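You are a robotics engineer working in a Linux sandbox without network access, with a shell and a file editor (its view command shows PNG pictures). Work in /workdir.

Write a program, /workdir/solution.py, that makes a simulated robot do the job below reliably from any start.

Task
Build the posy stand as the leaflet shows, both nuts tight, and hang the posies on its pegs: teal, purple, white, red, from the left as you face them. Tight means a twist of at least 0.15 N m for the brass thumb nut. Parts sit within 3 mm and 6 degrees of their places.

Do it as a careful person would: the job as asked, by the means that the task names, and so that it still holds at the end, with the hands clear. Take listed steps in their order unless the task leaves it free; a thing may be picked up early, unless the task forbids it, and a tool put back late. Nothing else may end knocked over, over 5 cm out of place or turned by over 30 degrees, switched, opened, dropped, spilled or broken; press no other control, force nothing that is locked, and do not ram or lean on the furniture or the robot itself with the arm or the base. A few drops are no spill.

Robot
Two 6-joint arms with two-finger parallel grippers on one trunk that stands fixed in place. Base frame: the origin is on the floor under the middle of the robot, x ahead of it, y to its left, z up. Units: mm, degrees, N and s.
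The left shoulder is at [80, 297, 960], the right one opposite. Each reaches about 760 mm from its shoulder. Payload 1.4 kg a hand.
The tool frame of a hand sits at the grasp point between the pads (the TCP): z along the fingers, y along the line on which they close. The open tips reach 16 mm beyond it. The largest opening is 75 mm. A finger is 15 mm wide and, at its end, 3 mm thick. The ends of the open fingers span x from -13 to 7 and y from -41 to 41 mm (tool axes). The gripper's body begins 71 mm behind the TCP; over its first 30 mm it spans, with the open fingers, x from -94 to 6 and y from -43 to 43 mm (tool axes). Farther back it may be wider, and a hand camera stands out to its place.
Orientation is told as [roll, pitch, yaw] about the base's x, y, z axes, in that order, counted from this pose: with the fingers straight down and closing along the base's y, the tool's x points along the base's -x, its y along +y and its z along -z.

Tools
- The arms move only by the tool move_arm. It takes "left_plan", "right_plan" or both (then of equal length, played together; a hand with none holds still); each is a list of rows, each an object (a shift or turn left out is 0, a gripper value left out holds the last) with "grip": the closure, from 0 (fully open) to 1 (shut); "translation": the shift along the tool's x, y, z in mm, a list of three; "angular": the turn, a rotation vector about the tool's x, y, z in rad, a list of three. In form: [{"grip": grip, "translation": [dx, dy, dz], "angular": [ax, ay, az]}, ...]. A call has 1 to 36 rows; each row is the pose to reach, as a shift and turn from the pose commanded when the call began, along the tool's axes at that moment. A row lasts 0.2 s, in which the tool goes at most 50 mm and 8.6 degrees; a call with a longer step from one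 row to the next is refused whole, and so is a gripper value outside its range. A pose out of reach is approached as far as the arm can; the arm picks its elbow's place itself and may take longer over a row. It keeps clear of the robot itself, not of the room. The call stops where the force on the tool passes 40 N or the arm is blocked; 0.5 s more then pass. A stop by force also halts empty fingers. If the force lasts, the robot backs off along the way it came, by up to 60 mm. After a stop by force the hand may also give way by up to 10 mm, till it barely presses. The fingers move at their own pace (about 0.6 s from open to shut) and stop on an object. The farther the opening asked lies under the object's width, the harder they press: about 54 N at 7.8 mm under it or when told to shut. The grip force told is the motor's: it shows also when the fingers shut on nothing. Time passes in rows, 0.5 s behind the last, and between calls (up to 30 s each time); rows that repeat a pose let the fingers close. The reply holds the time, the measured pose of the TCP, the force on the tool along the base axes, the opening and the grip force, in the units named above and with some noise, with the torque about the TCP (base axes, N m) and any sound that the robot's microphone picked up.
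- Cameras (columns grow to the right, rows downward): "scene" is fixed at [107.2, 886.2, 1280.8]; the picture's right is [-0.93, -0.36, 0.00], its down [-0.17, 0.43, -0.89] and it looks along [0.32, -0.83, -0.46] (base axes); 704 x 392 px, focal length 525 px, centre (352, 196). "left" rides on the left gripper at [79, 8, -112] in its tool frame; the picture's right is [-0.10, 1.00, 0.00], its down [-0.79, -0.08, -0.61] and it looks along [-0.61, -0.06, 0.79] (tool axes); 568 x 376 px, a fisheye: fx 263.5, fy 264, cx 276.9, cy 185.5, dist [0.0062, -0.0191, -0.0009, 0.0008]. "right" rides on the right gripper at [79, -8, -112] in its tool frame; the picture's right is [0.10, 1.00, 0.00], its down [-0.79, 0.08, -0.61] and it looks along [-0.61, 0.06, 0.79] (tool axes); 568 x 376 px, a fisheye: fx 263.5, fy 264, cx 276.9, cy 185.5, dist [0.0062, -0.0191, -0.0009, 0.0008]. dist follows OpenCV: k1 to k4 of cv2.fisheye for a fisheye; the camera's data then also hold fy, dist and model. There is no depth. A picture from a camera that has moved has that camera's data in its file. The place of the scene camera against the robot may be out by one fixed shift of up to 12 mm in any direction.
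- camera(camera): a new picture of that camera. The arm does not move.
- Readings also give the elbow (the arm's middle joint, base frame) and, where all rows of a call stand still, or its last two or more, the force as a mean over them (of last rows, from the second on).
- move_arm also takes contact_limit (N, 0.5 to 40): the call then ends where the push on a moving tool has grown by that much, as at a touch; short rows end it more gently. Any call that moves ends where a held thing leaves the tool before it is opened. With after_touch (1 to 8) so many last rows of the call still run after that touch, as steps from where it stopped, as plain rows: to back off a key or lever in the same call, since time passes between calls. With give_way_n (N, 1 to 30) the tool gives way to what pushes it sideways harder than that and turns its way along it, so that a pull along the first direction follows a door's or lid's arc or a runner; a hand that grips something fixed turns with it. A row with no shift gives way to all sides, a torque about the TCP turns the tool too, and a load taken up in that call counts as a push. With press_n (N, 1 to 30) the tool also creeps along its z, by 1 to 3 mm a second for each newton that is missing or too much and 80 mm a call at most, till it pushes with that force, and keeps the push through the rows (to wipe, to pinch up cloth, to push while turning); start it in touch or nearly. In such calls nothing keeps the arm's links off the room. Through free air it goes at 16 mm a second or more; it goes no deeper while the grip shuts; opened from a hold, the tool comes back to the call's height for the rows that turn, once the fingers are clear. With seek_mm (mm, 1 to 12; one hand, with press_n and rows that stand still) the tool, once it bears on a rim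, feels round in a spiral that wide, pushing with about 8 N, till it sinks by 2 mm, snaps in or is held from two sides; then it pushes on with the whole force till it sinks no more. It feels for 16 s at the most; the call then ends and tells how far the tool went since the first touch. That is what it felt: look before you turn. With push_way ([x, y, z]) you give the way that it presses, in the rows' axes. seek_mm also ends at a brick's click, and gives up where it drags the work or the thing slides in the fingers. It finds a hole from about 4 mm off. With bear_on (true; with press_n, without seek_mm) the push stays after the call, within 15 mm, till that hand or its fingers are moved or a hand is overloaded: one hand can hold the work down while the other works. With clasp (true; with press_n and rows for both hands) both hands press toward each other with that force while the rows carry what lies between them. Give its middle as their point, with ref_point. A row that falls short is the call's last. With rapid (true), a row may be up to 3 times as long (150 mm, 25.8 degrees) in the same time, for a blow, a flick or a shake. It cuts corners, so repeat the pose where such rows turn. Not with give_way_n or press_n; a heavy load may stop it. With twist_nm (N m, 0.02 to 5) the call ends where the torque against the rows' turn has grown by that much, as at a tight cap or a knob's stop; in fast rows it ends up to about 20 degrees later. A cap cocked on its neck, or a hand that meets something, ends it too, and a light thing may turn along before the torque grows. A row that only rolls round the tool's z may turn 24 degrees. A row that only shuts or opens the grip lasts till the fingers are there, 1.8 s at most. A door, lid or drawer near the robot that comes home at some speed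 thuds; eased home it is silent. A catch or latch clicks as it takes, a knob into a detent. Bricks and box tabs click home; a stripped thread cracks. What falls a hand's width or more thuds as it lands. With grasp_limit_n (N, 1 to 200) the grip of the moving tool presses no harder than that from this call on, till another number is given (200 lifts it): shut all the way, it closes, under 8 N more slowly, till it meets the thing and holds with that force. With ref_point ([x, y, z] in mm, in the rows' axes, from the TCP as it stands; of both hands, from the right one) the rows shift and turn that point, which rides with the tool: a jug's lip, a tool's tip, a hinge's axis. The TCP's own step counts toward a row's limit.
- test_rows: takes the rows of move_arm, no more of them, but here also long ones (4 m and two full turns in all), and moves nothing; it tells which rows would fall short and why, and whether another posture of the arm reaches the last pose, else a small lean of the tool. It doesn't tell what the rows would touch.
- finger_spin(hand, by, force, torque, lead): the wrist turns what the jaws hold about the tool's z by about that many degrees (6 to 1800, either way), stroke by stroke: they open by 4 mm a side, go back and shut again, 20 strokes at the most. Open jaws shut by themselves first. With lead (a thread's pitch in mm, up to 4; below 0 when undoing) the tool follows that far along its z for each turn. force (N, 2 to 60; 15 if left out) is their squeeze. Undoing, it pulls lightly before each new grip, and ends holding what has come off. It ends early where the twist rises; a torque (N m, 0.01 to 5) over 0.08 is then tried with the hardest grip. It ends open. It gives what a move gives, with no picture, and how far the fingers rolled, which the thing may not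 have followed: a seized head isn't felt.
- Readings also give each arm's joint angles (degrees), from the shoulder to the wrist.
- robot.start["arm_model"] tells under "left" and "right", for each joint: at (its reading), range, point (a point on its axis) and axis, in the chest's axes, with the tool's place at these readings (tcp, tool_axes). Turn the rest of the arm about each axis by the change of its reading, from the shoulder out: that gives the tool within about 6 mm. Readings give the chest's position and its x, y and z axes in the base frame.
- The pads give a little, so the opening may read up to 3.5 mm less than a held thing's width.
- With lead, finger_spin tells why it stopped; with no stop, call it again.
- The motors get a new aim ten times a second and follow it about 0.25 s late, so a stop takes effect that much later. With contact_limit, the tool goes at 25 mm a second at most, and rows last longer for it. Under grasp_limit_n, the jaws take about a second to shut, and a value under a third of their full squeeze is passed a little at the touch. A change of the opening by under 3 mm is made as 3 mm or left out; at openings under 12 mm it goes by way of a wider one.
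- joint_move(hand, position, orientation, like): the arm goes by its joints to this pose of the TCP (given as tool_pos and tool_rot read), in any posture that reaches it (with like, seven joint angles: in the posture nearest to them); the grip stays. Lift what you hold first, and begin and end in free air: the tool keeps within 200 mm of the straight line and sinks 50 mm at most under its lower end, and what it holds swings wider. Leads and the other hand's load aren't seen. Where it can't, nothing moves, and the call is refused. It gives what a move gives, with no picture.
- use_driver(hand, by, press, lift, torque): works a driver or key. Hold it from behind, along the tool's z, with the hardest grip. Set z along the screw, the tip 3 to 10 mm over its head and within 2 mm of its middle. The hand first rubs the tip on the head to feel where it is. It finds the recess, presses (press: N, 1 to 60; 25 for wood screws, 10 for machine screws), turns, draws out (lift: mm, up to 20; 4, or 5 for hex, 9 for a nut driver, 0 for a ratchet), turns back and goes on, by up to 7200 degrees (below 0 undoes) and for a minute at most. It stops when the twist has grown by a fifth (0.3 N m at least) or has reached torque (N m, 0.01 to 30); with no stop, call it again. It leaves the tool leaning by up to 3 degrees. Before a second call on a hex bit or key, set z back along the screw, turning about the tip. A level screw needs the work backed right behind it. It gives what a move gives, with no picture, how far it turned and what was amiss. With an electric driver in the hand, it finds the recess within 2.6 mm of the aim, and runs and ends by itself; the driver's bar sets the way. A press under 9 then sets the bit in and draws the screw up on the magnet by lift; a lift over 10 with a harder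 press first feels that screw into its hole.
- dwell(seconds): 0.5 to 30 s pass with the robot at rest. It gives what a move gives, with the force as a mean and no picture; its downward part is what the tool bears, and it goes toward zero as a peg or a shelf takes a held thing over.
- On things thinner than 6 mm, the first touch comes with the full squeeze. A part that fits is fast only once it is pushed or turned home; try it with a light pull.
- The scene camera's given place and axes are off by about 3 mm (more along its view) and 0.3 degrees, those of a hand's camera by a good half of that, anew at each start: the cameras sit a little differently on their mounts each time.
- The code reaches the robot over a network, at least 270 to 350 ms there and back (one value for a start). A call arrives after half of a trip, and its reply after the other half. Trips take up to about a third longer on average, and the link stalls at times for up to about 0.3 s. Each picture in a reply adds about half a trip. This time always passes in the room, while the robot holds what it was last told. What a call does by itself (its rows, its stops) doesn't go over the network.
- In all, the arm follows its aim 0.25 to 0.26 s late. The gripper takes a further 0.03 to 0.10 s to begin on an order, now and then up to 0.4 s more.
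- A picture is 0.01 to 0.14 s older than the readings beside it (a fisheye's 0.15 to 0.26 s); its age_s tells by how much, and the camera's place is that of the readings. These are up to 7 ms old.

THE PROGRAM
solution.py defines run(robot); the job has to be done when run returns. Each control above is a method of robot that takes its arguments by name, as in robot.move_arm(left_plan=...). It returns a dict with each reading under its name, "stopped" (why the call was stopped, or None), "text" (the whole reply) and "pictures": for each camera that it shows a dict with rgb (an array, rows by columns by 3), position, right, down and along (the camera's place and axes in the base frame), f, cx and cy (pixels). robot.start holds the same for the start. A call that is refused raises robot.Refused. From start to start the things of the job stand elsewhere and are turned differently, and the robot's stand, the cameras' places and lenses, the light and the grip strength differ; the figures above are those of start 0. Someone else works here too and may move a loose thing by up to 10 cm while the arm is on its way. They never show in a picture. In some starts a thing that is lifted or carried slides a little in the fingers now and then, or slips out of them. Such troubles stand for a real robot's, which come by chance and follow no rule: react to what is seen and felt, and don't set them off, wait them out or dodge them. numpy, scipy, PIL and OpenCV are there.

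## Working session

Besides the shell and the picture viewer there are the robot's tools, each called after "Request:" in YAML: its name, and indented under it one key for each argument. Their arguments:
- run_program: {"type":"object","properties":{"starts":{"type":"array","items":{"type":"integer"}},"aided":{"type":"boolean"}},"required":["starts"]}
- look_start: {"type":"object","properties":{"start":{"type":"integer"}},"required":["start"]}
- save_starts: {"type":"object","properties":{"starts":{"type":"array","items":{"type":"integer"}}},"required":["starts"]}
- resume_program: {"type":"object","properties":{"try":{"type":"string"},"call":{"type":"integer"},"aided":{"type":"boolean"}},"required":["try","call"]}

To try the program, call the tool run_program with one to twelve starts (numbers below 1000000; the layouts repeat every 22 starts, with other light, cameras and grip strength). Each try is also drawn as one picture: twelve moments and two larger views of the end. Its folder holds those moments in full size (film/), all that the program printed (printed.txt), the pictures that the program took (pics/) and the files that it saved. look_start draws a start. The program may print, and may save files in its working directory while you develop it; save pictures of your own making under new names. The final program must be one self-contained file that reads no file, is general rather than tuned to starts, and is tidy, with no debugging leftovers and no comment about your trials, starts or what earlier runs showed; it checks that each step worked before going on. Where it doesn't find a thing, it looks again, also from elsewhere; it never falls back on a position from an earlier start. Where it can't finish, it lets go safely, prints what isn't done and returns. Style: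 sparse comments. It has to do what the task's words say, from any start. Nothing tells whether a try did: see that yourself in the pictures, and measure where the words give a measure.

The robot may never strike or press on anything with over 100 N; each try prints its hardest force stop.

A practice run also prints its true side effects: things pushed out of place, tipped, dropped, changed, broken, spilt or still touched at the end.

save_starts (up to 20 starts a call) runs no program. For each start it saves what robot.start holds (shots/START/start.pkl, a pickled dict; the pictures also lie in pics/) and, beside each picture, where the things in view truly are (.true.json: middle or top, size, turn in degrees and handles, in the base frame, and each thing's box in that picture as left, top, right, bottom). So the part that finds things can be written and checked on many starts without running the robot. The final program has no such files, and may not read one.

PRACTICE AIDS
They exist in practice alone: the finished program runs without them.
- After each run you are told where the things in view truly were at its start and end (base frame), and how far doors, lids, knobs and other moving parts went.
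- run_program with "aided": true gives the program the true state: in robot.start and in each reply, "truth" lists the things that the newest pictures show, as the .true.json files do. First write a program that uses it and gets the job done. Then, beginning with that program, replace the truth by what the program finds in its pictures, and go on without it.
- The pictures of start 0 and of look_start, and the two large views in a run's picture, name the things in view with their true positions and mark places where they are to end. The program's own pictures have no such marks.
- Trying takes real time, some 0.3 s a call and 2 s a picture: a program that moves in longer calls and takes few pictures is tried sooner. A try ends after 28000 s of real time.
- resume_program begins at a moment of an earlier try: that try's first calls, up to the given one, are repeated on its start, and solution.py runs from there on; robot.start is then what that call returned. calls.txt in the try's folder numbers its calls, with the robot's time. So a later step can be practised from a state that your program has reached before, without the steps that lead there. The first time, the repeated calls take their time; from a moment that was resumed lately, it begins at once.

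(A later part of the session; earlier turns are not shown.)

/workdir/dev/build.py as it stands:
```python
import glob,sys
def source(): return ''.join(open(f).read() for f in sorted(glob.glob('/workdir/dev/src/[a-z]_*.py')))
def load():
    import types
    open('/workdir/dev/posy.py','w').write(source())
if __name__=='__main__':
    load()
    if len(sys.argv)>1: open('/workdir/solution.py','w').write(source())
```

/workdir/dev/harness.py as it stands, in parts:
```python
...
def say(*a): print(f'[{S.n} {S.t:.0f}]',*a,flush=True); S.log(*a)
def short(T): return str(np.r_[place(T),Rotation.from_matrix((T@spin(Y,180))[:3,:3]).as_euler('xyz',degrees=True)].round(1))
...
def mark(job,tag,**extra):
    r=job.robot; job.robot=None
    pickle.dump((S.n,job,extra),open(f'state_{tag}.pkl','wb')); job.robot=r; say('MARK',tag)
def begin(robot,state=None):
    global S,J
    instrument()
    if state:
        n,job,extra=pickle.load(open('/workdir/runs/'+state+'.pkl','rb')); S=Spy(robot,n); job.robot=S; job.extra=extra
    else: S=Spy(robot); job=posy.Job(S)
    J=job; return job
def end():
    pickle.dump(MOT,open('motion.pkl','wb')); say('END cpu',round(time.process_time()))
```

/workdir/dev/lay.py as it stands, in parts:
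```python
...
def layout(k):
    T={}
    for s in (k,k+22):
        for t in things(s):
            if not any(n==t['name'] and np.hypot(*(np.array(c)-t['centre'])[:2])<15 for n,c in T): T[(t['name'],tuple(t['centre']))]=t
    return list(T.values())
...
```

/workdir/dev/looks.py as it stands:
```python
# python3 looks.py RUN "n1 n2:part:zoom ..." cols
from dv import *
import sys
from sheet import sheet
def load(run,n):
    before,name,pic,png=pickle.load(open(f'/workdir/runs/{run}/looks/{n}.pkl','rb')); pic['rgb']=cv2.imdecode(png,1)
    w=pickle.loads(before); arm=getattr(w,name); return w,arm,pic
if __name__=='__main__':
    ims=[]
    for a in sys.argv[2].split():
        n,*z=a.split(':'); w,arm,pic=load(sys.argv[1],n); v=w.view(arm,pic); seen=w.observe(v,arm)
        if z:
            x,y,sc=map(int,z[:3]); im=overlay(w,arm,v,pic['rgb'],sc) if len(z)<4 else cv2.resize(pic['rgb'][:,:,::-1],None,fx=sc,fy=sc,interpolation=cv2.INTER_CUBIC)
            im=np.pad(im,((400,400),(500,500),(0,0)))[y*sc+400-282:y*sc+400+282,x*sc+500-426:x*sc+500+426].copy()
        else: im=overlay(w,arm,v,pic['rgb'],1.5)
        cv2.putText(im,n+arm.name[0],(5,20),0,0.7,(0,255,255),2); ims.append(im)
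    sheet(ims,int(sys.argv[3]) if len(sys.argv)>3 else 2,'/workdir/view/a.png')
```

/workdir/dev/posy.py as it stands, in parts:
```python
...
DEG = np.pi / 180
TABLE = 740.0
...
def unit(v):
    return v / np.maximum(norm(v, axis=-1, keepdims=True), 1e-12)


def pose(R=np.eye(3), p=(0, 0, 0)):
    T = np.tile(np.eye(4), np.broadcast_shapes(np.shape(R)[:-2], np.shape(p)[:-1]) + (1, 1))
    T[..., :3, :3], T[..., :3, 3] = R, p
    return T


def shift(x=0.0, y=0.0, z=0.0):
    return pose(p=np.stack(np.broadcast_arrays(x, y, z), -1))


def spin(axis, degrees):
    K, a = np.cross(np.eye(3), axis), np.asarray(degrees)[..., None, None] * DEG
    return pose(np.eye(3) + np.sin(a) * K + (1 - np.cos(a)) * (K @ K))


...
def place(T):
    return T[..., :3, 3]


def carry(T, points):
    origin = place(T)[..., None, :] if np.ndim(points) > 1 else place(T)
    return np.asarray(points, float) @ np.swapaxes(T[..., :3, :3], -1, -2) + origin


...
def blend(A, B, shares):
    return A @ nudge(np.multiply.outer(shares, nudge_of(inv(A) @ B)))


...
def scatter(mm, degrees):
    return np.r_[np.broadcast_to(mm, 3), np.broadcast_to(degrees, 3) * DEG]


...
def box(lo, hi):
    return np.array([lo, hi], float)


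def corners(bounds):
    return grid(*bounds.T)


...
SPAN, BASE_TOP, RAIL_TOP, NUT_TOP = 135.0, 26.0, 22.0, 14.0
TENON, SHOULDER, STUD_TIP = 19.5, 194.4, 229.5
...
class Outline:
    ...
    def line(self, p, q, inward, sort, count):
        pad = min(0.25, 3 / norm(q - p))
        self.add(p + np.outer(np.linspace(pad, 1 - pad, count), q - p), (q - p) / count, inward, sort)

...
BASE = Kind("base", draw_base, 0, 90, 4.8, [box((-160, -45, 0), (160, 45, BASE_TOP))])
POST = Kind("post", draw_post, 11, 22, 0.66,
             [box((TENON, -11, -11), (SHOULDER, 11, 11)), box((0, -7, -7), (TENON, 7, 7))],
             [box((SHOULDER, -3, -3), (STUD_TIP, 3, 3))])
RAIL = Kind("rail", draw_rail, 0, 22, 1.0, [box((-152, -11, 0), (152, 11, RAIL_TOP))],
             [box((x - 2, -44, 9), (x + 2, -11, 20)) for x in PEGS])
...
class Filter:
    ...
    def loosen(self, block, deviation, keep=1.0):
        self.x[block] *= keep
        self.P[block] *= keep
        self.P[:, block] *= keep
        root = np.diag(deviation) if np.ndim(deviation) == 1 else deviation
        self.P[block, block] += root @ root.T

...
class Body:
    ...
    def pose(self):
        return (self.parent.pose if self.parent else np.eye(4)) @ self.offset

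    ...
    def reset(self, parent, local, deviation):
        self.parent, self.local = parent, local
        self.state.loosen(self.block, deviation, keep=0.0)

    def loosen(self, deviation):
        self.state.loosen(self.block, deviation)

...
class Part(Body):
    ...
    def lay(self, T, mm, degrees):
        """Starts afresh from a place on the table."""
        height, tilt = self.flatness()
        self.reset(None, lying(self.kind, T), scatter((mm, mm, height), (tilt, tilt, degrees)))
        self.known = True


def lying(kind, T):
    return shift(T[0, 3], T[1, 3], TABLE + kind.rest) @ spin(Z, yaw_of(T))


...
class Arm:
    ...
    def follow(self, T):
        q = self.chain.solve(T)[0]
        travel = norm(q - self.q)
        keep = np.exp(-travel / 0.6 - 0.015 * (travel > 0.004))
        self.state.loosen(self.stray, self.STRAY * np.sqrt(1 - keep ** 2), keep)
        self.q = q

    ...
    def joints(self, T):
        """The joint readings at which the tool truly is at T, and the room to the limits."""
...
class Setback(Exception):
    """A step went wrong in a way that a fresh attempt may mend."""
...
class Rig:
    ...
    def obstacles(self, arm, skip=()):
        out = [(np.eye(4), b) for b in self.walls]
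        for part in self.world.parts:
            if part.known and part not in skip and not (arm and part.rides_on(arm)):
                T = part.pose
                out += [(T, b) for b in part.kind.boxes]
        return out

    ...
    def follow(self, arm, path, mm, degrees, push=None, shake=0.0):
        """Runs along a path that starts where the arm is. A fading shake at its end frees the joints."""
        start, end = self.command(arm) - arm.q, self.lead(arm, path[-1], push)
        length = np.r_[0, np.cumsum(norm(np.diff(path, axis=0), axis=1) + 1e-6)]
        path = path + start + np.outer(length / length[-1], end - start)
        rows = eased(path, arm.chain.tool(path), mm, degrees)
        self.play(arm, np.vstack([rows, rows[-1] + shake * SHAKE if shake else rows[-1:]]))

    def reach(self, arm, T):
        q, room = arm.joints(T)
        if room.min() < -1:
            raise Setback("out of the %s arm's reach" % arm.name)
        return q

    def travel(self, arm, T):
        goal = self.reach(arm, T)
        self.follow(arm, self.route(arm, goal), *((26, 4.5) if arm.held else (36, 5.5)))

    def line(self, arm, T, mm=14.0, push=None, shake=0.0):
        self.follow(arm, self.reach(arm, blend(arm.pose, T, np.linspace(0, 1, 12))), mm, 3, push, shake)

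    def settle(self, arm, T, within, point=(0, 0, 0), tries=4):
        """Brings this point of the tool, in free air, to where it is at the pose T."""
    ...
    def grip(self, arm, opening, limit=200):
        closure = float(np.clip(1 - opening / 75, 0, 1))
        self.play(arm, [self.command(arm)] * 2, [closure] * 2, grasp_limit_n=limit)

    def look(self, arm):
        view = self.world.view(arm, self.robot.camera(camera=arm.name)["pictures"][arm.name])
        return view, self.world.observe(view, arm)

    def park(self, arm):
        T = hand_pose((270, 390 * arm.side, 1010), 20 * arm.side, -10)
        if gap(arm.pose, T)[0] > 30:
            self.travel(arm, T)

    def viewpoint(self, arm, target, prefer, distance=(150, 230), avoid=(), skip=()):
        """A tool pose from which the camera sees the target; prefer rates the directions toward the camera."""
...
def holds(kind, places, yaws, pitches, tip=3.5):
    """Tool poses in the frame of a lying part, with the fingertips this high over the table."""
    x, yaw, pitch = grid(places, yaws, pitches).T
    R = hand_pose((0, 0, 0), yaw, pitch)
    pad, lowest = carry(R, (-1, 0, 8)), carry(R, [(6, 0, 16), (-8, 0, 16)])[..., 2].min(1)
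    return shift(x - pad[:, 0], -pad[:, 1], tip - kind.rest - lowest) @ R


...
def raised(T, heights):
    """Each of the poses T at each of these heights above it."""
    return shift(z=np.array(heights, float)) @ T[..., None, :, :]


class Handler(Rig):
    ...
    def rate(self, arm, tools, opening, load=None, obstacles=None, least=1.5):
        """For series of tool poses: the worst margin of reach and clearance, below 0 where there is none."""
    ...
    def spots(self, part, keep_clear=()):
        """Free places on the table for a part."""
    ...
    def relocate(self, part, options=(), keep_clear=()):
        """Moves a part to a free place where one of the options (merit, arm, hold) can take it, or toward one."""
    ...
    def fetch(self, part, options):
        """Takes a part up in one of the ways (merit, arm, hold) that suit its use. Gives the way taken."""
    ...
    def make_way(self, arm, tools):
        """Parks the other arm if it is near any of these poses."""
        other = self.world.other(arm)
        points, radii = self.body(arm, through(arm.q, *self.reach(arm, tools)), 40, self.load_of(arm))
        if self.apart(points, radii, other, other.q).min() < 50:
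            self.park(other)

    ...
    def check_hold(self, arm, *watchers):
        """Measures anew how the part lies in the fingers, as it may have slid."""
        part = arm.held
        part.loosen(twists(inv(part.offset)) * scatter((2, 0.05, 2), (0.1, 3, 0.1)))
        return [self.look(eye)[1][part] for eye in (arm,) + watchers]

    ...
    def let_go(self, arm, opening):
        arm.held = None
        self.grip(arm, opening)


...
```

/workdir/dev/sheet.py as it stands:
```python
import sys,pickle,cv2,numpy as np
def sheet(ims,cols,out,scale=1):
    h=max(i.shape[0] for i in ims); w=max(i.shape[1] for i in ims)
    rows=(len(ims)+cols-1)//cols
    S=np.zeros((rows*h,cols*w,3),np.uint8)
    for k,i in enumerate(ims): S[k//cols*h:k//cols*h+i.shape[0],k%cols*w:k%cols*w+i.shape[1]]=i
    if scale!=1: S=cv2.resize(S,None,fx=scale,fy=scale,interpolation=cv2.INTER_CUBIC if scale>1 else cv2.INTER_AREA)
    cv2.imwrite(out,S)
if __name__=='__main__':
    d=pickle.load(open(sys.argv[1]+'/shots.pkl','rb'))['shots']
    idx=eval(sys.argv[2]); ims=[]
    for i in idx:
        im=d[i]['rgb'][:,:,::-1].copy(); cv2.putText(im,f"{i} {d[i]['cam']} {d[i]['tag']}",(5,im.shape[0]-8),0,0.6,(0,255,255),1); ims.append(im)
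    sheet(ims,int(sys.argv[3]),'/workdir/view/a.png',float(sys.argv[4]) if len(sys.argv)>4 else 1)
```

```bash
cd /workdir/dev; cat > src/h_job.py <<'E'


# The job

STUD_TOP = BASE_TOP - TENON + STUD_TIP
RAIL_SEAT = shift(z=BASE_TOP - TENON + SHOULDER)
STAND_PLACE = shift(425, 40, TABLE) @ spin(Z, -86)


def socket(side, quarter=0):
    return shift(side * SPAN, 0, BASE_TOP - TENON) @ spin(Z, 90 * np.asarray(quarter)) @ spin(Y, -90)


class Job(Handler):

    def watch(self, arm, target, tools, elevation=35, skip=(), distance=(150, 230)):
        """Brings the other hand's camera to see the target from the side while this arm is at these poses."""
        other, tools = self.world.other(arm), np.array(tools)
        own = unit((carry(tools[-1], place(arm.camera.offset)) - target) * (1, 1, 0))

        def prefer(v):
            return -1.2 * np.abs(unit(v * (1, 1, 0)) @ own) ** 2 - np.abs(np.arcsin(v[:, 2]) / DEG - elevation) / 50

        T = self.viewpoint(other, target, prefer, distance, self.reach(arm, tools), skip)
        if T is None:
            return ()
        self.grip(other, 0)
        self.travel(other, T)
        return (other,)

    def align(self, arm, target, point, watchers, within=0.8):
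        """Settles a point of the held part where target() puts it, until the cameras agree."""
        part = arm.held
        for _ in range(4):
            self.settle(arm, target() @ inv(part.offset), within, carry(part.offset, point), 2)
            seen = [self.look(eye)[1][part] for eye in (arm,) + watchers]
            if any(seen) and norm((carry(target(), point) - carry(part.pose, point))[:2]) < 1.3 * within:
                return

    def carry_to(self, arm, T, mm=5.0, press=0.0, shake=1.0):
        """Moves the held part straight to T, pressing down if it meets something."""
        self.line(arm, T @ inv(arm.held.offset), mm, (carry(T, arm.held.kind.middle), -press * Z), shake)

    def post_options(self, post, side):
        world, options = self.world, []
        for arm, (x, pitch) in product(world.arms, product((62, 76, 90), (16, 21, 26))):
            G = holds(POST, [x], [0], [pitch])[0]
            tools = raised(world.base.pose @ socket(side, range(4)) @ G, (0, 25, 55))
            merit = self.rate(arm, tools, 40, None, self.obstacles(arm, [post]), 6).max()
            options += [(merit - x / 150 + pitch / 60 + 0.3 * arm.side, arm, G)] if merit > 0 else []
        return options

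    def plant_post(self, post, side):
        base = self.world.base
        arm, G = self.fetch(post, self.post_options(post, side))
        merits = arm.joints(raised(base.pose @ socket(side, range(4)) @ G, (0, 55)))[1].min(1)
        seat = socket(side, merits.argmax())

        def above(height):
            return shift(z=TENON + height) @ base.pose @ seat

        def height():
            return (post.pose - above(0))[2, 3]

        tools = np.array([above(35), above(-TENON), above(5)]) @ inv(post.offset)
        self.make_way(arm, tools)
        self.travel(arm, tools[0])
        watchers = self.watch(arm, carry(base.pose, (side * SPAN, 0, 45)), tools, skip=[post, base])
        self.check_hold(arm, *watchers)
        for attempt in range(6):
            self.align(arm, lambda: above(5), (0, 0, 0), watchers)
            self.carry_to(arm, shift(*self.rng.normal(0, 0.3 * attempt, 2)) @ above(-8), 3)
            if height() < -3.5:
                break
        else:
            raise Setback("the post won't enter its socket")
        for press in (1, 2, 4):
            self.carry_to(arm, above(-TENON), press=press)
            if height() < 1.5 - TENON:
                break
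        self.line(arm, arm.pose, shake=1.0)
        self.let_go(arm, 45)
        post.reset(base, seat, scatter(0.4, 0.3))
        self.line(arm, arm.pose @ shift(z=-50))

    def drag(self, arm, post, seat, path):
        """Slides the base along the table by a post."""
        base, G = self.world.base, holds(POST, [88], [0], [21])[0]
        post.reset(base, seat, scatter(0.4, 0.3))
        self.make_way(arm, path @ seat @ G)
        self.grip(arm, 50)
        self.travel(arm, post.pose @ G @ shift(z=-55))
        self.look(arm)
        self.settle(arm, post.pose @ G @ shift(z=-35), 1.5, tries=2)
        self.settle(arm, post.pose @ G, 1.2, tries=2)
        self.grip(arm, 0)
        hold = inv(base.pose) @ arm.pose
        q = self.reach(arm, path @ hold)
        self.follow(arm, np.vstack([arm.q, q[1:]]), 7, 2, (place(path[-1] @ hold), -0.5 * Z))
        self.line(arm, lying(BASE, arm.pose @ inv(hold)) @ hold, 4, shake=1.0)
        self.grip(arm, 45)
        base.lay(arm.pose @ inv(hold), 4, 2)
        self.line(arm, arm.pose @ shift(z=-55))
        self.look(arm)

    def rail_options(self, stand):
        world, options = self.world, []
        for arm, x, yaw, pitch in product(world.arms, (0, -60, 60), (0, 180), (-10, -20, -30, -40)):
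            G = holds(RAIL, [x], [yaw], [pitch], 5)[0]
            room = arm.joints(raised(stand @ RAIL_SEAT @ G, (0, 35, 65)))[1].min()
            options += [(min(room, 15) / 15 - abs(x) / 150 + pitch / 100, arm, G)] if room > 5 else []
        return options
E
python3 build.py; cd ..; cat > solution.py <<'E'
import sys; sys.path.insert(0,'/workdir/dev')
from harness import *
import harness as H
def run(robot):
    job=begin(robot,'016_start4/state_drag'); w=job.world; e=job.extra
    post,seat=e['post'],e['seat']; arm=w.left
    try:
        job.ground=box((185,-330),(620,430))
        goal=shift(415,20,TABLE)@spin(Z,-88)
        path=blend(w.base.pose,goal,np.linspace(0,1,12))
        keep=[(T,BASE.solids[0]) for T in path]+[(goal,box((-200,-110,0),(200,100,30)))]
        job.relocate(w.rail,sorted(job.rail_options(goal),key=lambda o:-o[0])[:10],keep)
        mark(job,'a',post=post,seat=seat)
        job.park(w.left); job.park(w.right)
        path=blend(w.base.pose,shift(-10)@goal,np.linspace(0,1,12))
        job.drag(w.left,post,seat,path)
        say('base',short(w.base.pose@spin(Y,180)))
        mark(job,'b',post=post,seat=seat)
        p2=[p for p in w.posts if p is not post][0]
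        job.plant_post(p2,-1)
        job.look(w.left); job.look(w.right)
        mark(job,'posts')
    finally: end()
E
```

```text
(no output)
```

Request:
resume_program:
  try: "016_start4"
  call: 104

```text
start 4: the program crashed; ended at 260 s after 0 calls; force stops 0; side effects: none; picture: runs/018_start4/film.png
truly, at the start (base frame, mm): stand base middle [557.0, -4.0, 753.0], turned -80.0 degrees; square post middle [498.0, 206.0, 751.0], turned -94.0 degrees; square post middle [545.0, 306.0, 751.0], turned -97.0 degrees; peg rail middle [407.0, 8.0, 751.0], turned -88.0 degrees; teal posy middle [504.0, -319.0, 751.0], turned -97.0 degrees; purple posy middle [300.0, -302.0, 751.0], turned -90.0 degrees; white posy middle [284.0, -224.0, 751.0], turned -86.0 degrees; red posy middle [559.0, -227.0, 751.0], turned -76.0 degrees; brass thumb nut middle [312.0, -12.0, 747.0], turned -15.0 degrees; brass thumb nut middle [242.0, -68.0, 747.0], turned -104.0 degrees
truly, at the end (base frame, mm): stand base middle [505.0, 1.0, 753.0], turned -100.0 degrees; square post middle [481.0, -131.0, 860.0], turned 170.0 degrees; square post middle [545.0, 306.0, 751.0], turned -97.0 degrees; peg rail middle [404.0, 8.0, 751.0], turned -90.0 degrees; teal posy middle [504.0, -319.0, 751.0], turned -97.0 degrees; purple posy middle [300.0, -302.0, 751.0], turned -90.0 degrees; white posy middle [284.0, -224.0, 751.0], turned -86.0 degrees; red posy middle [559.0, -227.0, 751.0], turned -76.0 degrees; brass thumb nut middle [312.0, -12.0, 747.0], turned -15.0 degrees; brass thumb nut middle [242.0, -68.0, 747.0], turned -104.0 degrees; posy stand leaflet middle [823.0, -111.0, 873.0], turned -90.0 degrees
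[104 259] SETBACK in relocate : no place for the rail
[104 259] END cpu 2
Traceback (most recent call last):
  File "solution.py", line 12, in run
    job.relocate(w.rail,sorted(job.rail_options(goal),key=lambda o:-o[0])[:10],keep)
    ~~~~~~~~~~~~^^^^^^^^^^^^^^^^^^^^^^^^^^^^^^^^^^^^^^^^^^^^^^^^^^^^^^^^^^^^^^^^^^^^
  File "/workdir/dev/harness.py", line 45, in g
    try: return f(self,*a,**k)
                ~^^^^^^^^^^^^^
  File "/workdir/dev/posy.py", line 1188, in relocate
    raise Setback("no place for the " + part.name)
posy.Setback: no place for the rail
```

```bash
cd /workdir/dev; export OMP_NUM_THREADS=1 OPENBLAS_NUM_THREADS=1; cat > top.py <<'E'
from dv import *
COL={'teal':(160,160,0),'purple':(200,0,160),'white':(120,120,120),'red':(0,0,255),'nut':(0,170,220),'post':(0,170,220),'rail':(20,60,120),'base':(20,60,120)}
def top(job,extra=(),title='',sc=2.4):
    im=np.full((int(700/sc),int(1000/sc),3),255,np.uint8); P=lambda p:np.int32(np.c_[(550-p[:,1])/sc,(780-p[:,0])/sc])
    for x in (160,400,600): cv2.polylines(im,[P(np.array([[x,-600],[x,800]]))],False,(220,220,220))
    cv2.polylines(im,[P(np.array([[0,0],[900,0]]))],False,(220,220,220))
    def poly(T,b,c,t=1): cv2.polylines(im,[cv2.convexHull(P(carry(T,corners(b))))],True,c,t)
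    if job.ground is not None:
        for g in np.reshape(job.ground,(-1,2,2)): poly(np.eye(4),np.c_[g,[0,0]],(0,200,0))
    for T,b in extra: poly(T,b,(255,210,210))
    for p in job.world.parts:
        for b in p.kind.boxes: poly(p.pose,b,COL[p.name])
    poly(job.world.base.pose,box((-40,-46,0),(40,-44,0)),(0,0,0),2)
    cv2.putText(im,title,(3,14),0,0.45,(0,0,0)); cv2.rectangle(im,(0,0),(im.shape[1]-1,im.shape[0]-1),(0,0,0))
    return im
E
cat > q1.py <<'E'
from top import *
import posy
n,job,e=pickle.load(open('/workdir/runs/016_start4/state_drag.pkl','rb')); w=job.world
job.ground=box((185,-330),(620,430))
goal=shift(415,20,TABLE)@spin(Z,-88)
path=blend(w.base.pose,goal,np.linspace(0,1,12))
keep=[(T,BASE.solids[0]) for T in path]+[(goal,box((-200,-110,0),(200,100,30)))]
O=job.rail_options(goal)
for m,a,G in sorted(O,key=lambda o:-o[0]): print(round(m,2),a.name,place(G),G[:3,2])
poses,room=job.spots(w.rail,keep); print(len(poses))
cv2.imwrite('/workdir/view/a.png',top(job,keep+[(T,RAIL.solids[0]) for T in poses],sc=1.2))
E
python3 q1.py
```

```text
0.6 left [-5.91  0.   21.11] [ 0.64  0.   -0.77]
0.6 right [ 5.91 -0.   21.11] [-0.64  0.   -0.77]
0.26 left [-4.87  0.   21.86] [ 0.5   0.   -0.87]
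0.2 left [-65.91   0.    21.11] [ 0.64  0.   -0.77]
0.2 right [65.91 -0.   21.11] [-0.64  0.   -0.77]
0.16 left [54.09  0.   21.11] [ 0.64  0.   -0.77]
-0.1 left [-64.87   0.    21.86] [ 0.5   0.   -0.87]
-0.24 right [64.87 -0.   21.86] [-0.5   0.   -0.87]
13
```

View /workdir/view/a.png

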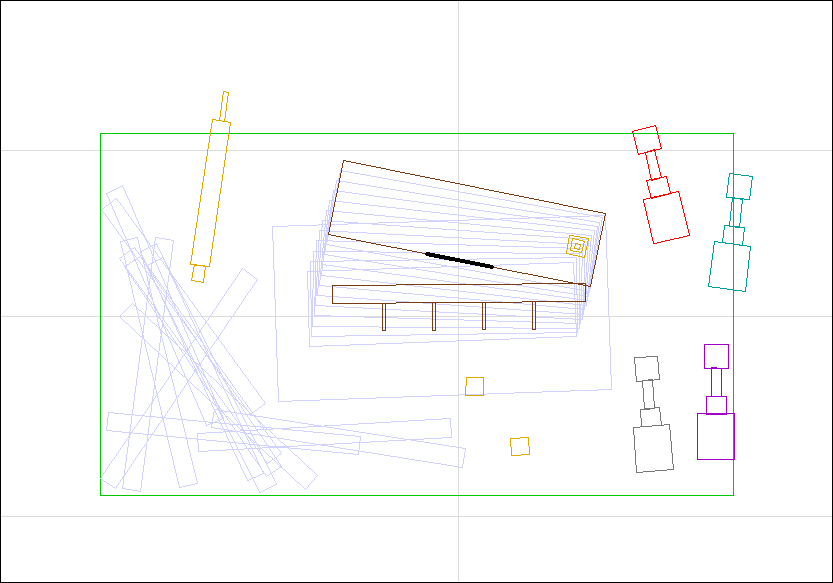

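```bash
cd /workdir/dev; export OMP_NUM_THREADS=1 OPENBLAS_NUM_THREADS=1; python3 - <<'E'
from lay import *
for k in range(22):
    L=layout(k)
    g=lambda s:[t for t in L if s in t['name']]
    oth=[t for t in L if not any(s in t['name'] for s in ('base','post','rail','nut',' posy'))]
    print(k,'base',[(t['centre'][:2],t['yaw']) for t in g('base')],'rail',[(t['centre'][:2],t['yaw']) for t in g('rail')],'posts',[t['centre'][:2] for t in g('post')],'|',[(t['name'][:8],t['centre'][:2],t['size'][:2] if 'board' in t['name'] else '') for t in oth if 'board' in t['name'] or 'leaflet' in t['name']], min([t['centre'][0] for t in oth if 'leaf' not in t['name']],default=None))
E
python3 lay.py; cat t9.py
```

```text
0 base [([591.0, 94.0], -112.0)] rail [([374.0, 285.0], 84.0)] posts [[564.0, 312.0], [567.0, 411.0]] | [] 522.0
1 base [([490.0, -48.0], -78.0)] rail [([315.0, -35.0], -88.0)] posts [[444.0, 153.0], [541.0, 263.0]] | [] None
2 base [([617.0, -41.0], 89.0)] rail [([367.0, -12.0], -97.0)] posts [[566.0, 149.0], [620.0, 217.0]] | [('drilled ', [600.0, 455.0], [136.0, 224.0])] 522.0
3 base [([579.0, 31.0], -91.0)] rail [([477.0, 76.0], -91.0)] posts [[650.0, 271.0], [498.0, 315.0]] | [] None
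4 base [([557.0, -4.0], -80.0)] rail [([407.0, 8.0], -88.0)] posts [[498.0, 206.0], [545.0, 306.0]] | [] None
5 base [([463.0, -5.0], -85.0)] rail [([319.0, 58.0], -100.0)] posts [[546.0, 209.0], [412.0, 290.0]] | [('posy sta', [658.0, -71.0], '')] 472.0
6 base [([614.0, 98.0], -98.0)] rail [([464.0, 97.0], -91.0)] posts [[558.0, 304.0], [560.0, 367.0]] | [] None
7 base [([648.0, 120.0], 86.0)] rail [([405.0, 157.0], -97.0)] posts [[512.0, 378.0], [686.0, 329.0]] | [] None
8 base [([523.0, 57.0], 91.0)] rail [([422.0, 34.0], 91.0)] posts [[488.0, 256.0], [586.0, 349.0]] | [] None
9 base [([515.0, 105.0], -98.0)] rail [([327.0, 142.0], -80.0)] posts [[513.0, 319.0], [432.0, 405.0]] | [('posy sta', [776.0, 207.0], '')] 472.0
10 base [([660.0, 166.0], 97.0)] rail [([509.0, 130.0], -76.0)] posts [[576.0, 365.0], [578.0, 456.0]] | [] None
11 base [([531.0, 146.0], -85.0)] rail [([394.0, 133.0], -102.0)] posts [[598.0, 364.0], [566.0, 452.0]] | [] None
12 base [([470.0, 95.0], -99.0)] rail [([317.0, 127.0], -82.0)] posts [[528.0, 312.0], [517.0, 411.0]] | [] 472.0
13 base [([578.0, 161.0], -108.0)] rail [([386.0, 203.0], -94.0)] posts [[563.0, 356.0], [533.0, 423.0]] | [] None
14 base [([544.0, 55.0], 104.0)] rail [([381.0, 26.0], -76.0)] posts [[511.0, 256.0], [552.0, 358.0]] | [] None
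15 base [([554.0, 114.0], 97.0)] rail [([434.0, 121.0], -87.0)] posts [[519.0, 317.0], [594.0, 374.0]] | [] None
16 base [([605.0, 49.0], -86.0)] rail [([417.0, 49.0], -97.0)] posts [[533.0, 255.0], [597.0, 346.0]] | [] 572.0
17 base [([667.0, 61.0], 86.0)] rail [([540.0, 32.0], -94.0)] posts [[578.0, 270.0], [620.0, 362.0]] | [] None
18 base [([579.0, 115.0], -111.0)] rail [([398.0, 78.0], -100.0)] posts [[581.0, 317.0], [526.0, 370.0]] | [] None
19 base [([584.0, 104.0], -68.0)] rail [([390.0, 84.0], -97.0)] posts [[559.0, 309.0], [532.0, 407.0]] | [] None
20 base [([558.0, 1.0], -94.0)] rail [([385.0, -1.0], -79.0)] posts [[536.0, 207.0], [441.0, 315.0]] | [] None
21 base [([591.0, 84.0], -55.0)] rail [([387.0, 172.0], -94.0)] posts [[588.0, 310.0], [460.0, 379.0]] | [] None
from dv import *
S=pickle.load(open('../shots/3/start.pkl','rb')); w=World(S)
def best(T,G,hs): # T (...,4,4)
    r=[]
    for a in w.arms:
        tools=raised(T[:,None]@G[None],hs); q,room=a.chain.solve(tools); r.append(room.min(-1))
    return np.array(r)
railG=holds(RAIL,(0,),(0,180),(0,-10,-20,-30,-40))
posyG=holds(POSY,(24,),(0,),(10,20,30))
for yaw in (-90,-75,-105):
  print('yaw',yaw)
  for x in (400,430,460,490,520):
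    line=''
    for y in (0,50,100,150,200):
        B=shift(x,y,TABLE)@spin(Z,yaw)
        r=best((B@shift(z=201))[None],railG,(0,50))[:,0].max(0).reshape(2,5).max(0); rt=next((10*i for i,v in enumerate(r) if v>8),99)
        nt=[]
        for s in(-1,1):
            G=holds(NUT,(0,),range(0,360,10),(-20,-30,-40,-50))
            r=best((B@shift(135*s,0,223))[None],G,(0,30))[:,0].reshape(2,36,4)
            n=(r>6).sum(1).max(0)*10; nt.append('/'.join(str(k) for k in n[1:3]))
        P=B@shift(np.array(PEGS),-27.5,201+14-8)@spin(Z,90)@spin(Y,-90)@shift(-RING)
        r=np.minimum(best(P,posyG,(0,)),best(shift(-45*np.cos((yaw+90)*DEG),-45*np.sin((yaw+90)*DEG))@P,posyG,(0,)))
        line+=f' | {rt:2d} {nt[0]:>7s} {nt[1]:>7s} R{r[1,:,1].min():3.0f} L{r[0,:,1].min():3.0f}'
    print(x,line)
```

View /workdir/view/a.png

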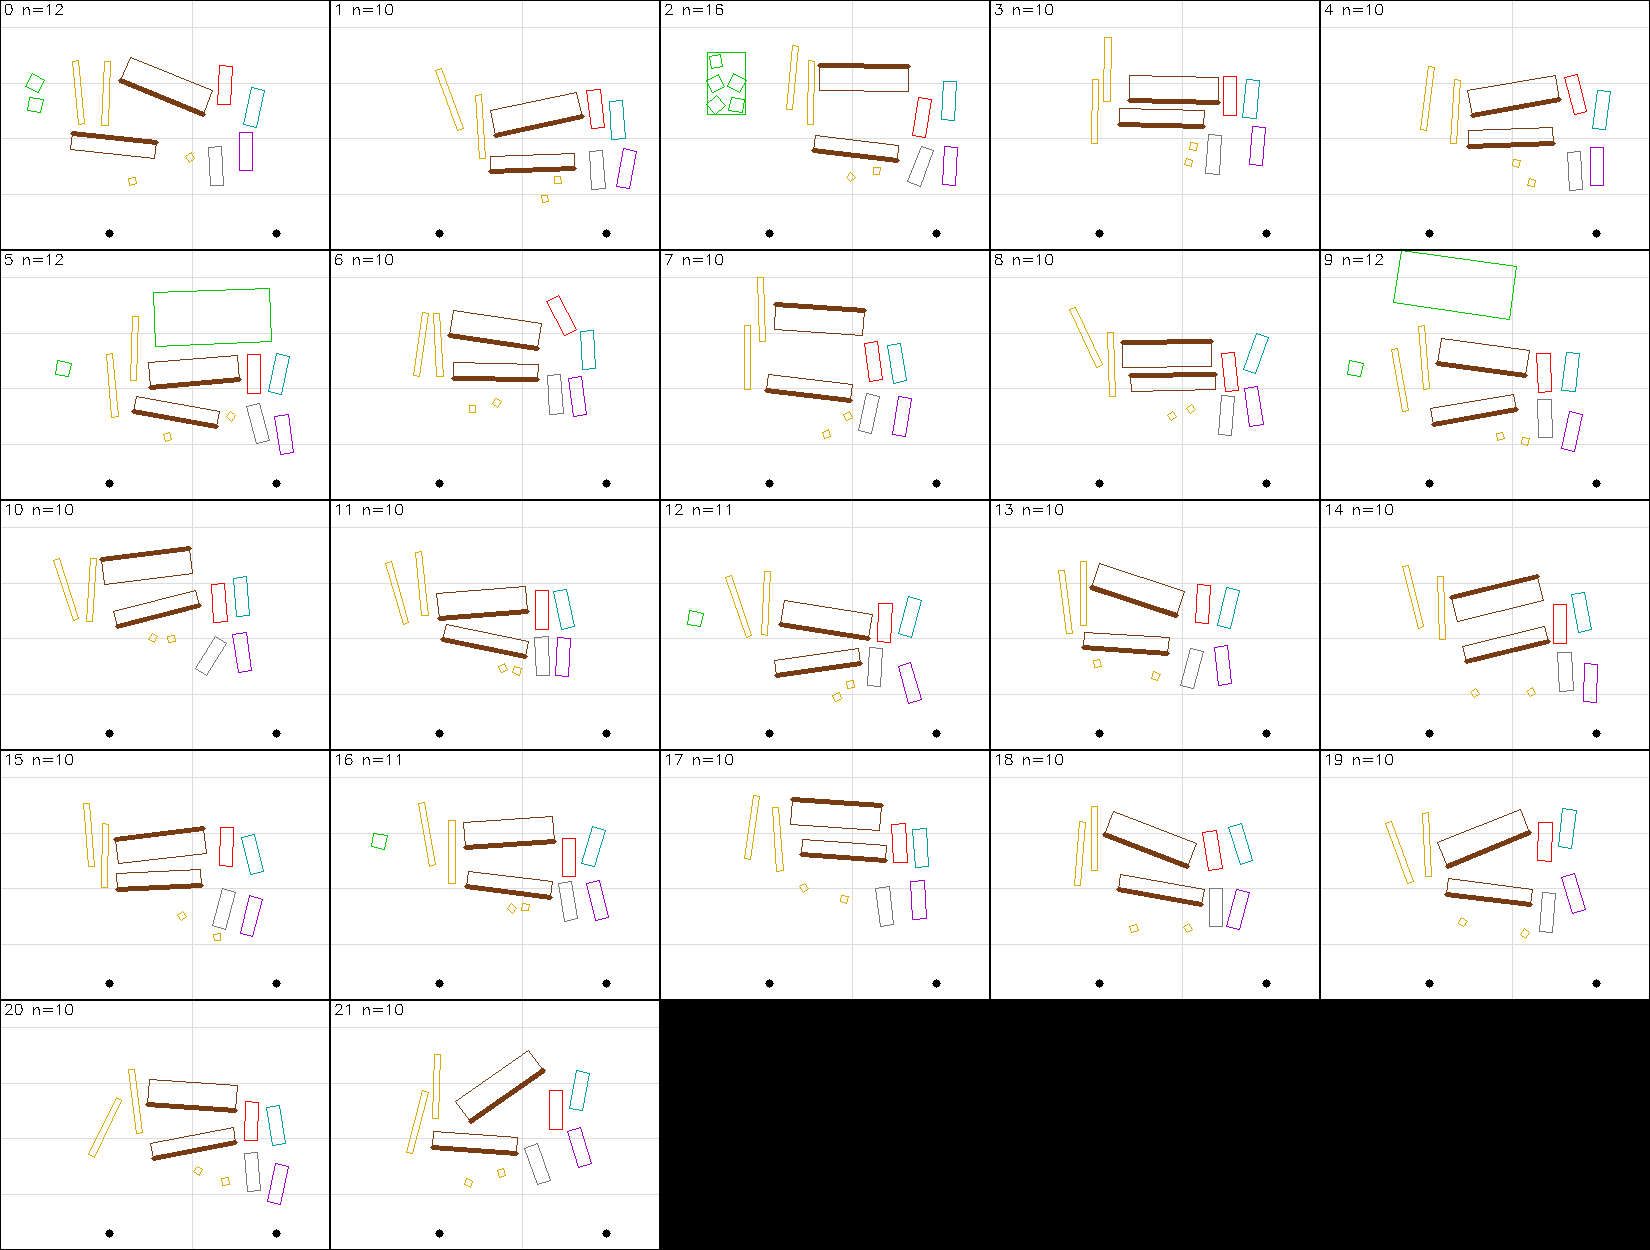

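```bash
cd /workdir; cat > solution.py <<'E'
import sys; sys.path.insert(0,'/workdir/dev')
from harness import *
import harness as H
def run(robot):
    job=begin(robot,'016_start4/state_drag'); w=job.world; e=job.extra
    post,seat=e['post'],e['seat']; arm=w.left
    try:
        job.ground=box((185,-330),(660,360))
        w.rail.loosen(scatter((3,3,0),(0,0,2)))
        p2=[p for p in w.posts if p is not post][0]
        job.plant_post(p2,-1)
        job.look(w.left); job.look(w.right)
        mark(job,'posts',post=post,seat=seat)
        goal=shift(415,40,TABLE)@spin(Z,-88)
        path=blend(w.base.pose,goal,np.linspace(0,1,12))
        keep=[(T,BASE.solids[0]) for T in path]+[(goal,box((-200,-110,0),(200,100,30)))]
        job.relocate(w.rail,sorted(job.rail_options(goal),key=lambda o:-o[0])[:10],keep)
        mark(job,'a',post=post,seat=seat)
        job.park(w.left); job.park(w.right)
        path=blend(w.base.pose,shift(-10)@goal,np.linspace(0,1,12))
        for q in range(4):
            for a in w.arms: say(q,a.name,a.joints(path@socket(1,q)@holds(POST,[88],[0],[21])[0])[1].min())
        qs=[w.right.joints(path@socket(1,q)@holds(POST,[88],[0],[21])[0])[1].min() for q in range(4)]
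        job.drag(w.right,post,socket(1,np.argmax(qs)),path)
        say('base',short(w.base.pose@spin(Y,180)))
        mark(job,'b',post=post,seat=seat)
    finally: end()
E
```

```text
(no output)
```

Request:
resume_program:
  try: "016_start4"
  call: 104

```text
start 4: the program crashed; ended at 312 s after 19 calls; force stops 0; side effects: none; picture: runs/019_start4/film.png
truly, at the start (base frame, mm): stand base middle [557.0, -4.0, 753.0], turned -80.0 degrees; square post middle [498.0, 206.0, 751.0], turned -94.0 degrees; square post middle [545.0, 306.0, 751.0], turned -97.0 degrees; peg rail middle [407.0, 8.0, 751.0], turned -88.0 degrees; teal posy middle [504.0, -319.0, 751.0], turned -97.0 degrees; purple posy middle [300.0, -302.0, 751.0], turned -90.0 degrees; white posy middle [284.0, -224.0, 751.0], turned -86.0 degrees; red posy middle [559.0, -227.0, 751.0], turned -76.0 degrees; brass thumb nut middle [312.0, -12.0, 747.0], turned -15.0 degrees; brass thumb nut middle [242.0, -68.0, 747.0], turned -104.0 degrees
truly, at the end (base frame, mm): stand base middle [505.0, 1.0, 753.0], turned -100.0 degrees; square post middle [481.0, -131.0, 860.0], turned 170.0 degrees; square post middle [414.0, 209.0, 751.0], turned -97.0 degrees; peg rail middle [404.0, 8.0, 751.0], turned -90.0 degrees; teal posy middle [504.0, -319.0, 751.0], turned -97.0 degrees; purple posy middle [300.0, -302.0, 751.0], turned -90.0 degrees; white posy middle [284.0, -224.0, 751.0], turned -86.0 degrees; red posy middle [559.0, -227.0, 751.0], turned -76.0 degrees; brass thumb nut middle [312.0, -12.0, 747.0], turned -15.0 degrees; brass thumb nut middle [242.0, -68.0, 747.0], turned -104.0 degrees; red berry cluster middle [522.0, 467.0, 766.0],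 turned 169.0 degrees; teal succulent middle [600.0, 467.0, 765.0], turned -117.0 degrees; cream rose middle [522.0, 543.0, 766.0], turned 132.0 degrees; drilled board middle [600.0, 505.0, 749.0], turned -90.0 degrees; cream rose middle [600.0, 543.0, 766.0], turned -154.0 degrees; pine cone middle [678.0, 543.0, 770.0], turned -80.0 degrees
[123 312] SETBACK in confirm : the post isn't where it was
[123 312] END cpu 13
Traceback (most recent call last):
  File "solution.py", line 11, in run
    job.plant_post(p2,-1)
    ~~~~~~~~~~~~~~^^^^^^^
  File "/workdir/dev/harness.py", line 45, in g
    try: return f(self,*a,**k)
                ~^^^^^^^^^^^^^
  File "/workdir/dev/posy.py", line 1325, in plant_post
    arm, G = self.fetch(post, self.post_options(post, side))
             ~~~~~~~~~~^^^^^^^^^^^^^^^^^^^^^^^^^^^^^^^^^^^^^
  File "/workdir/dev/harness.py", line 45, in g
    try: return f(self,*a,**k)
                ~^^^^^^^^^^^^^
  File "/workdir/dev/posy.py", line 1203, in fetch
    self.relocate(part, sorted(options, key=lambda o: -o[0])[:10])
    ~~~~~~~~~~~~~^^^^^^^^^^^^^^^^^^^^^^^^^^^^^^^^^^^^^^^^^^^^^^^^^
  File "/workdir/dev/harness.py", line 45, in g
    try: return f(self,*a,**k)
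                ~^^^^^^^^^^^^^
  File "/workdir/dev/posy.py", line 1190, in relocate
    self.pick(arm, part, G)
    ~~~~~~~~~^^^^^^^^^^^^^^
  File "/workdir/dev/harness.py", line 45, in g
    try: return f(self,*a,**k)
                ~^^^^^^^^^^^^^
  File "/workdir/dev/posy.py", line 1230, in pick
    self.confirm(arm, part)
    ~~~~~~~~~~~~^^^^^^^^^^^
  File "/workdir/dev/harness.py", line 45, in g
    try: return f(self,*a,**k)
                ~^^^^^^^^^^^^^
  File "/workdir/dev/posy.py", line 1220, in confirm
    raise Setback("the %s isn't where it was" % part.name)
posy.Setback: the post isn't where it was
```

```bash
cd /workdir/dev; export OMP_NUM_THREADS=1 OPENBLAS_NUM_THREADS=1; cut -c1-200 ../runs/019_start4/log.txt; python3 looks.py 019_start4 "108 115 123" 2
```

```text
[104 259] > plant_post post -1
[104 259] > post_options post -1
[104 259] > fetch post
[104 259] > find post
[104 259] > relocate post
[104 259] > pick left post
[105 264]   play left 2 [ 486.1  -90.3  848.7    4.8  -68.6 -106.1] lag [ 0.05 -0.77  0.44 -0.32  0.12 -0.17] F [ 0.3 -0.2 -1.2] w 45.2
[107 273]   play left 32 [547.8 293.4 804.7   0.1  -9.8  -9.1] lag [ 0.2   0.01  0.16 -0.09  0.27 -0.25] F [-1.7 -1.  -0.6] w 45.2
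[107 273] > confirm left post
[108 273] look left base+0.79/0.52 rail+1.00/1.00 post+0.92/0.81 red!0.58/0.64 0.3s
[109 275]   play left 2 [548.5 291.2 805.    0.   -9.7  -9.1] lag [ 0.2  -0.03  0.22 -0.12  0.27 -0.25] F [-0.9 -0.5  0.1] w 45.2
[110 278]   play left 12 [549.7 296.3 787.5   0.2  -9.9  -8.5] lag [ 0.   -0.01  0.05  0.03  0.06  0.09] F [4.2 1.1 0.1] w 45.2
[111 282]   play left 14 [550.5 297.6 761.4   0.2  -9.9  -8.4] lag [-0.11  0.03  0.35 -0.34  0.04  0.05] F [0.6 0.1 0. ] w 45.2
[112 285]   play left 10 [549.8 297.2 759.4   0.2  -9.9  -8.5] lag [-0.11  0.12 -0.14  0.02  0.03 -0.03] F [ 0.5 -0.1  0. ] w 45.2
[113 286]   play left 2 [549.8 297.1 759.5   0.1  -9.9  -8.5] lag [-0.13  0.11 -0.1  -0.03  0.13 -0.05] F [ 1.3  0.1 -0.3] w 21.2
[113 286] > seize left post
[114 289]   play left 10 [548.3 296.9 799.4   0.   -9.3  -8.4] lag [-0.07 -0.79 -0.03 -0.08  0.04  0.12] F [ 0.4  0.  -0.6] w 21.2
[114 289] > put_down left
[115 294]   play left 19 [416.3 201.2 802.   -0.3  -9.6  -7.9] lag [-0.18 -0.49 -0.11  0.09  0.41 -0.07] F [ 1.3  0.6 -1.3] w 21.2
[115 294] > check_hold left
[116 294] look left rail+0.85/0.75 post+1.00/1.00 post+1.00/1.00 red+0.60/0.66 nut+0.95/0.89 0.4s
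[117 297]   play left 6 [416.  201.4 768.4  -0.1  -9.7  -7.9] lag [-0.12  0.37 -0.58  0.17  0.11 -0.04] F [ 0.8 -0.6  0.5] w 21.2
[118 299]   play left 6 [417.1 200.7 759.1  -0.2  -9.8  -7.9] lag [-0.1   0.32 -0.31  0.07  0.18 -0.04] F [0.3 0.4 0.3] w 21.2
[118 299] > let_go left 34
[119 300]   play left 2 [417.1 200.6 759.1  -0.2  -9.8  -7.9] lag [-0.08  0.32 -0.3   0.06  0.18 -0.03] F [ 0.5  0.4 -0.3] w 34.4
[120 302]   play left 7 [414.7 200.5 800.7  -0.1  -9.4  -7.9] lag [ 0.03 -0.19 -0.44  0.26 -0.04  0.14] F [-0.4  1.2 -1.4] w 34.4
[120 302] > find post
[120 302] > relocate post
[120 302] > pick left post
[121 309]   play left 2 [415.  200.9 800.9  -0.1  -9.4  -7.9] lag [-0.04 -0.2  -0.37  0.2  -0.03  0.07] F [-0.6  0.5 -0.7] w 45.2
[122 312]   play left 11 [420.9 199.5 805.7   0.2   9.9  -8.1] lag [ 0.02  0.14 -0.06  0.04 -0.13  0.02] F [ 0.3 -0.4  0.3] w 45.2
[122 312] > confirm left post
[123 312] look left base+0.90/0.83 rail+0.91/0.75 post+0.99/0.99 post!0.78/0.29 red!0.53/0.59 nut+0.90/0.80 0.3s
[123 312] SETBACK in confirm : the post isn't where it was
[123 312] END cpu 13Traceback (most recent call last):
  File "/workdir/dev/looks.py", line 11, in <module>
    n,*z=a.split(':'); w,arm,pic=load(sys.argv[1],n); v=w.view(arm,pic); seen=w.observe(v,arm)
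                                 ~~~~^^^^^^^^^^^^^^^
  File "/workdir/dev/looks.py", line 6, in load
    before,name,pic,png=pickle.load(open(f'/workdir/runs/{run}/looks/{n}.pkl','rb')); pic['rgb']=cv2.imdecode(png,1)
                                    ~~~~^^^^^^^^^^^^^^^^^^^^^^^^^^^^^^^^^^^^^^^^^^^
FileNotFoundError: [Errno 2] No such file or directory: '/workdir/runs/019_start4/looks/115.pkl'
```

```bash
cd /workdir/dev; export OMP_NUM_THREADS=1 OPENBLAS_NUM_THREADS=1; python3 looks.py 019_start4 "108 116 123 123:284:130:3" 2
```

```text
(no output)
```

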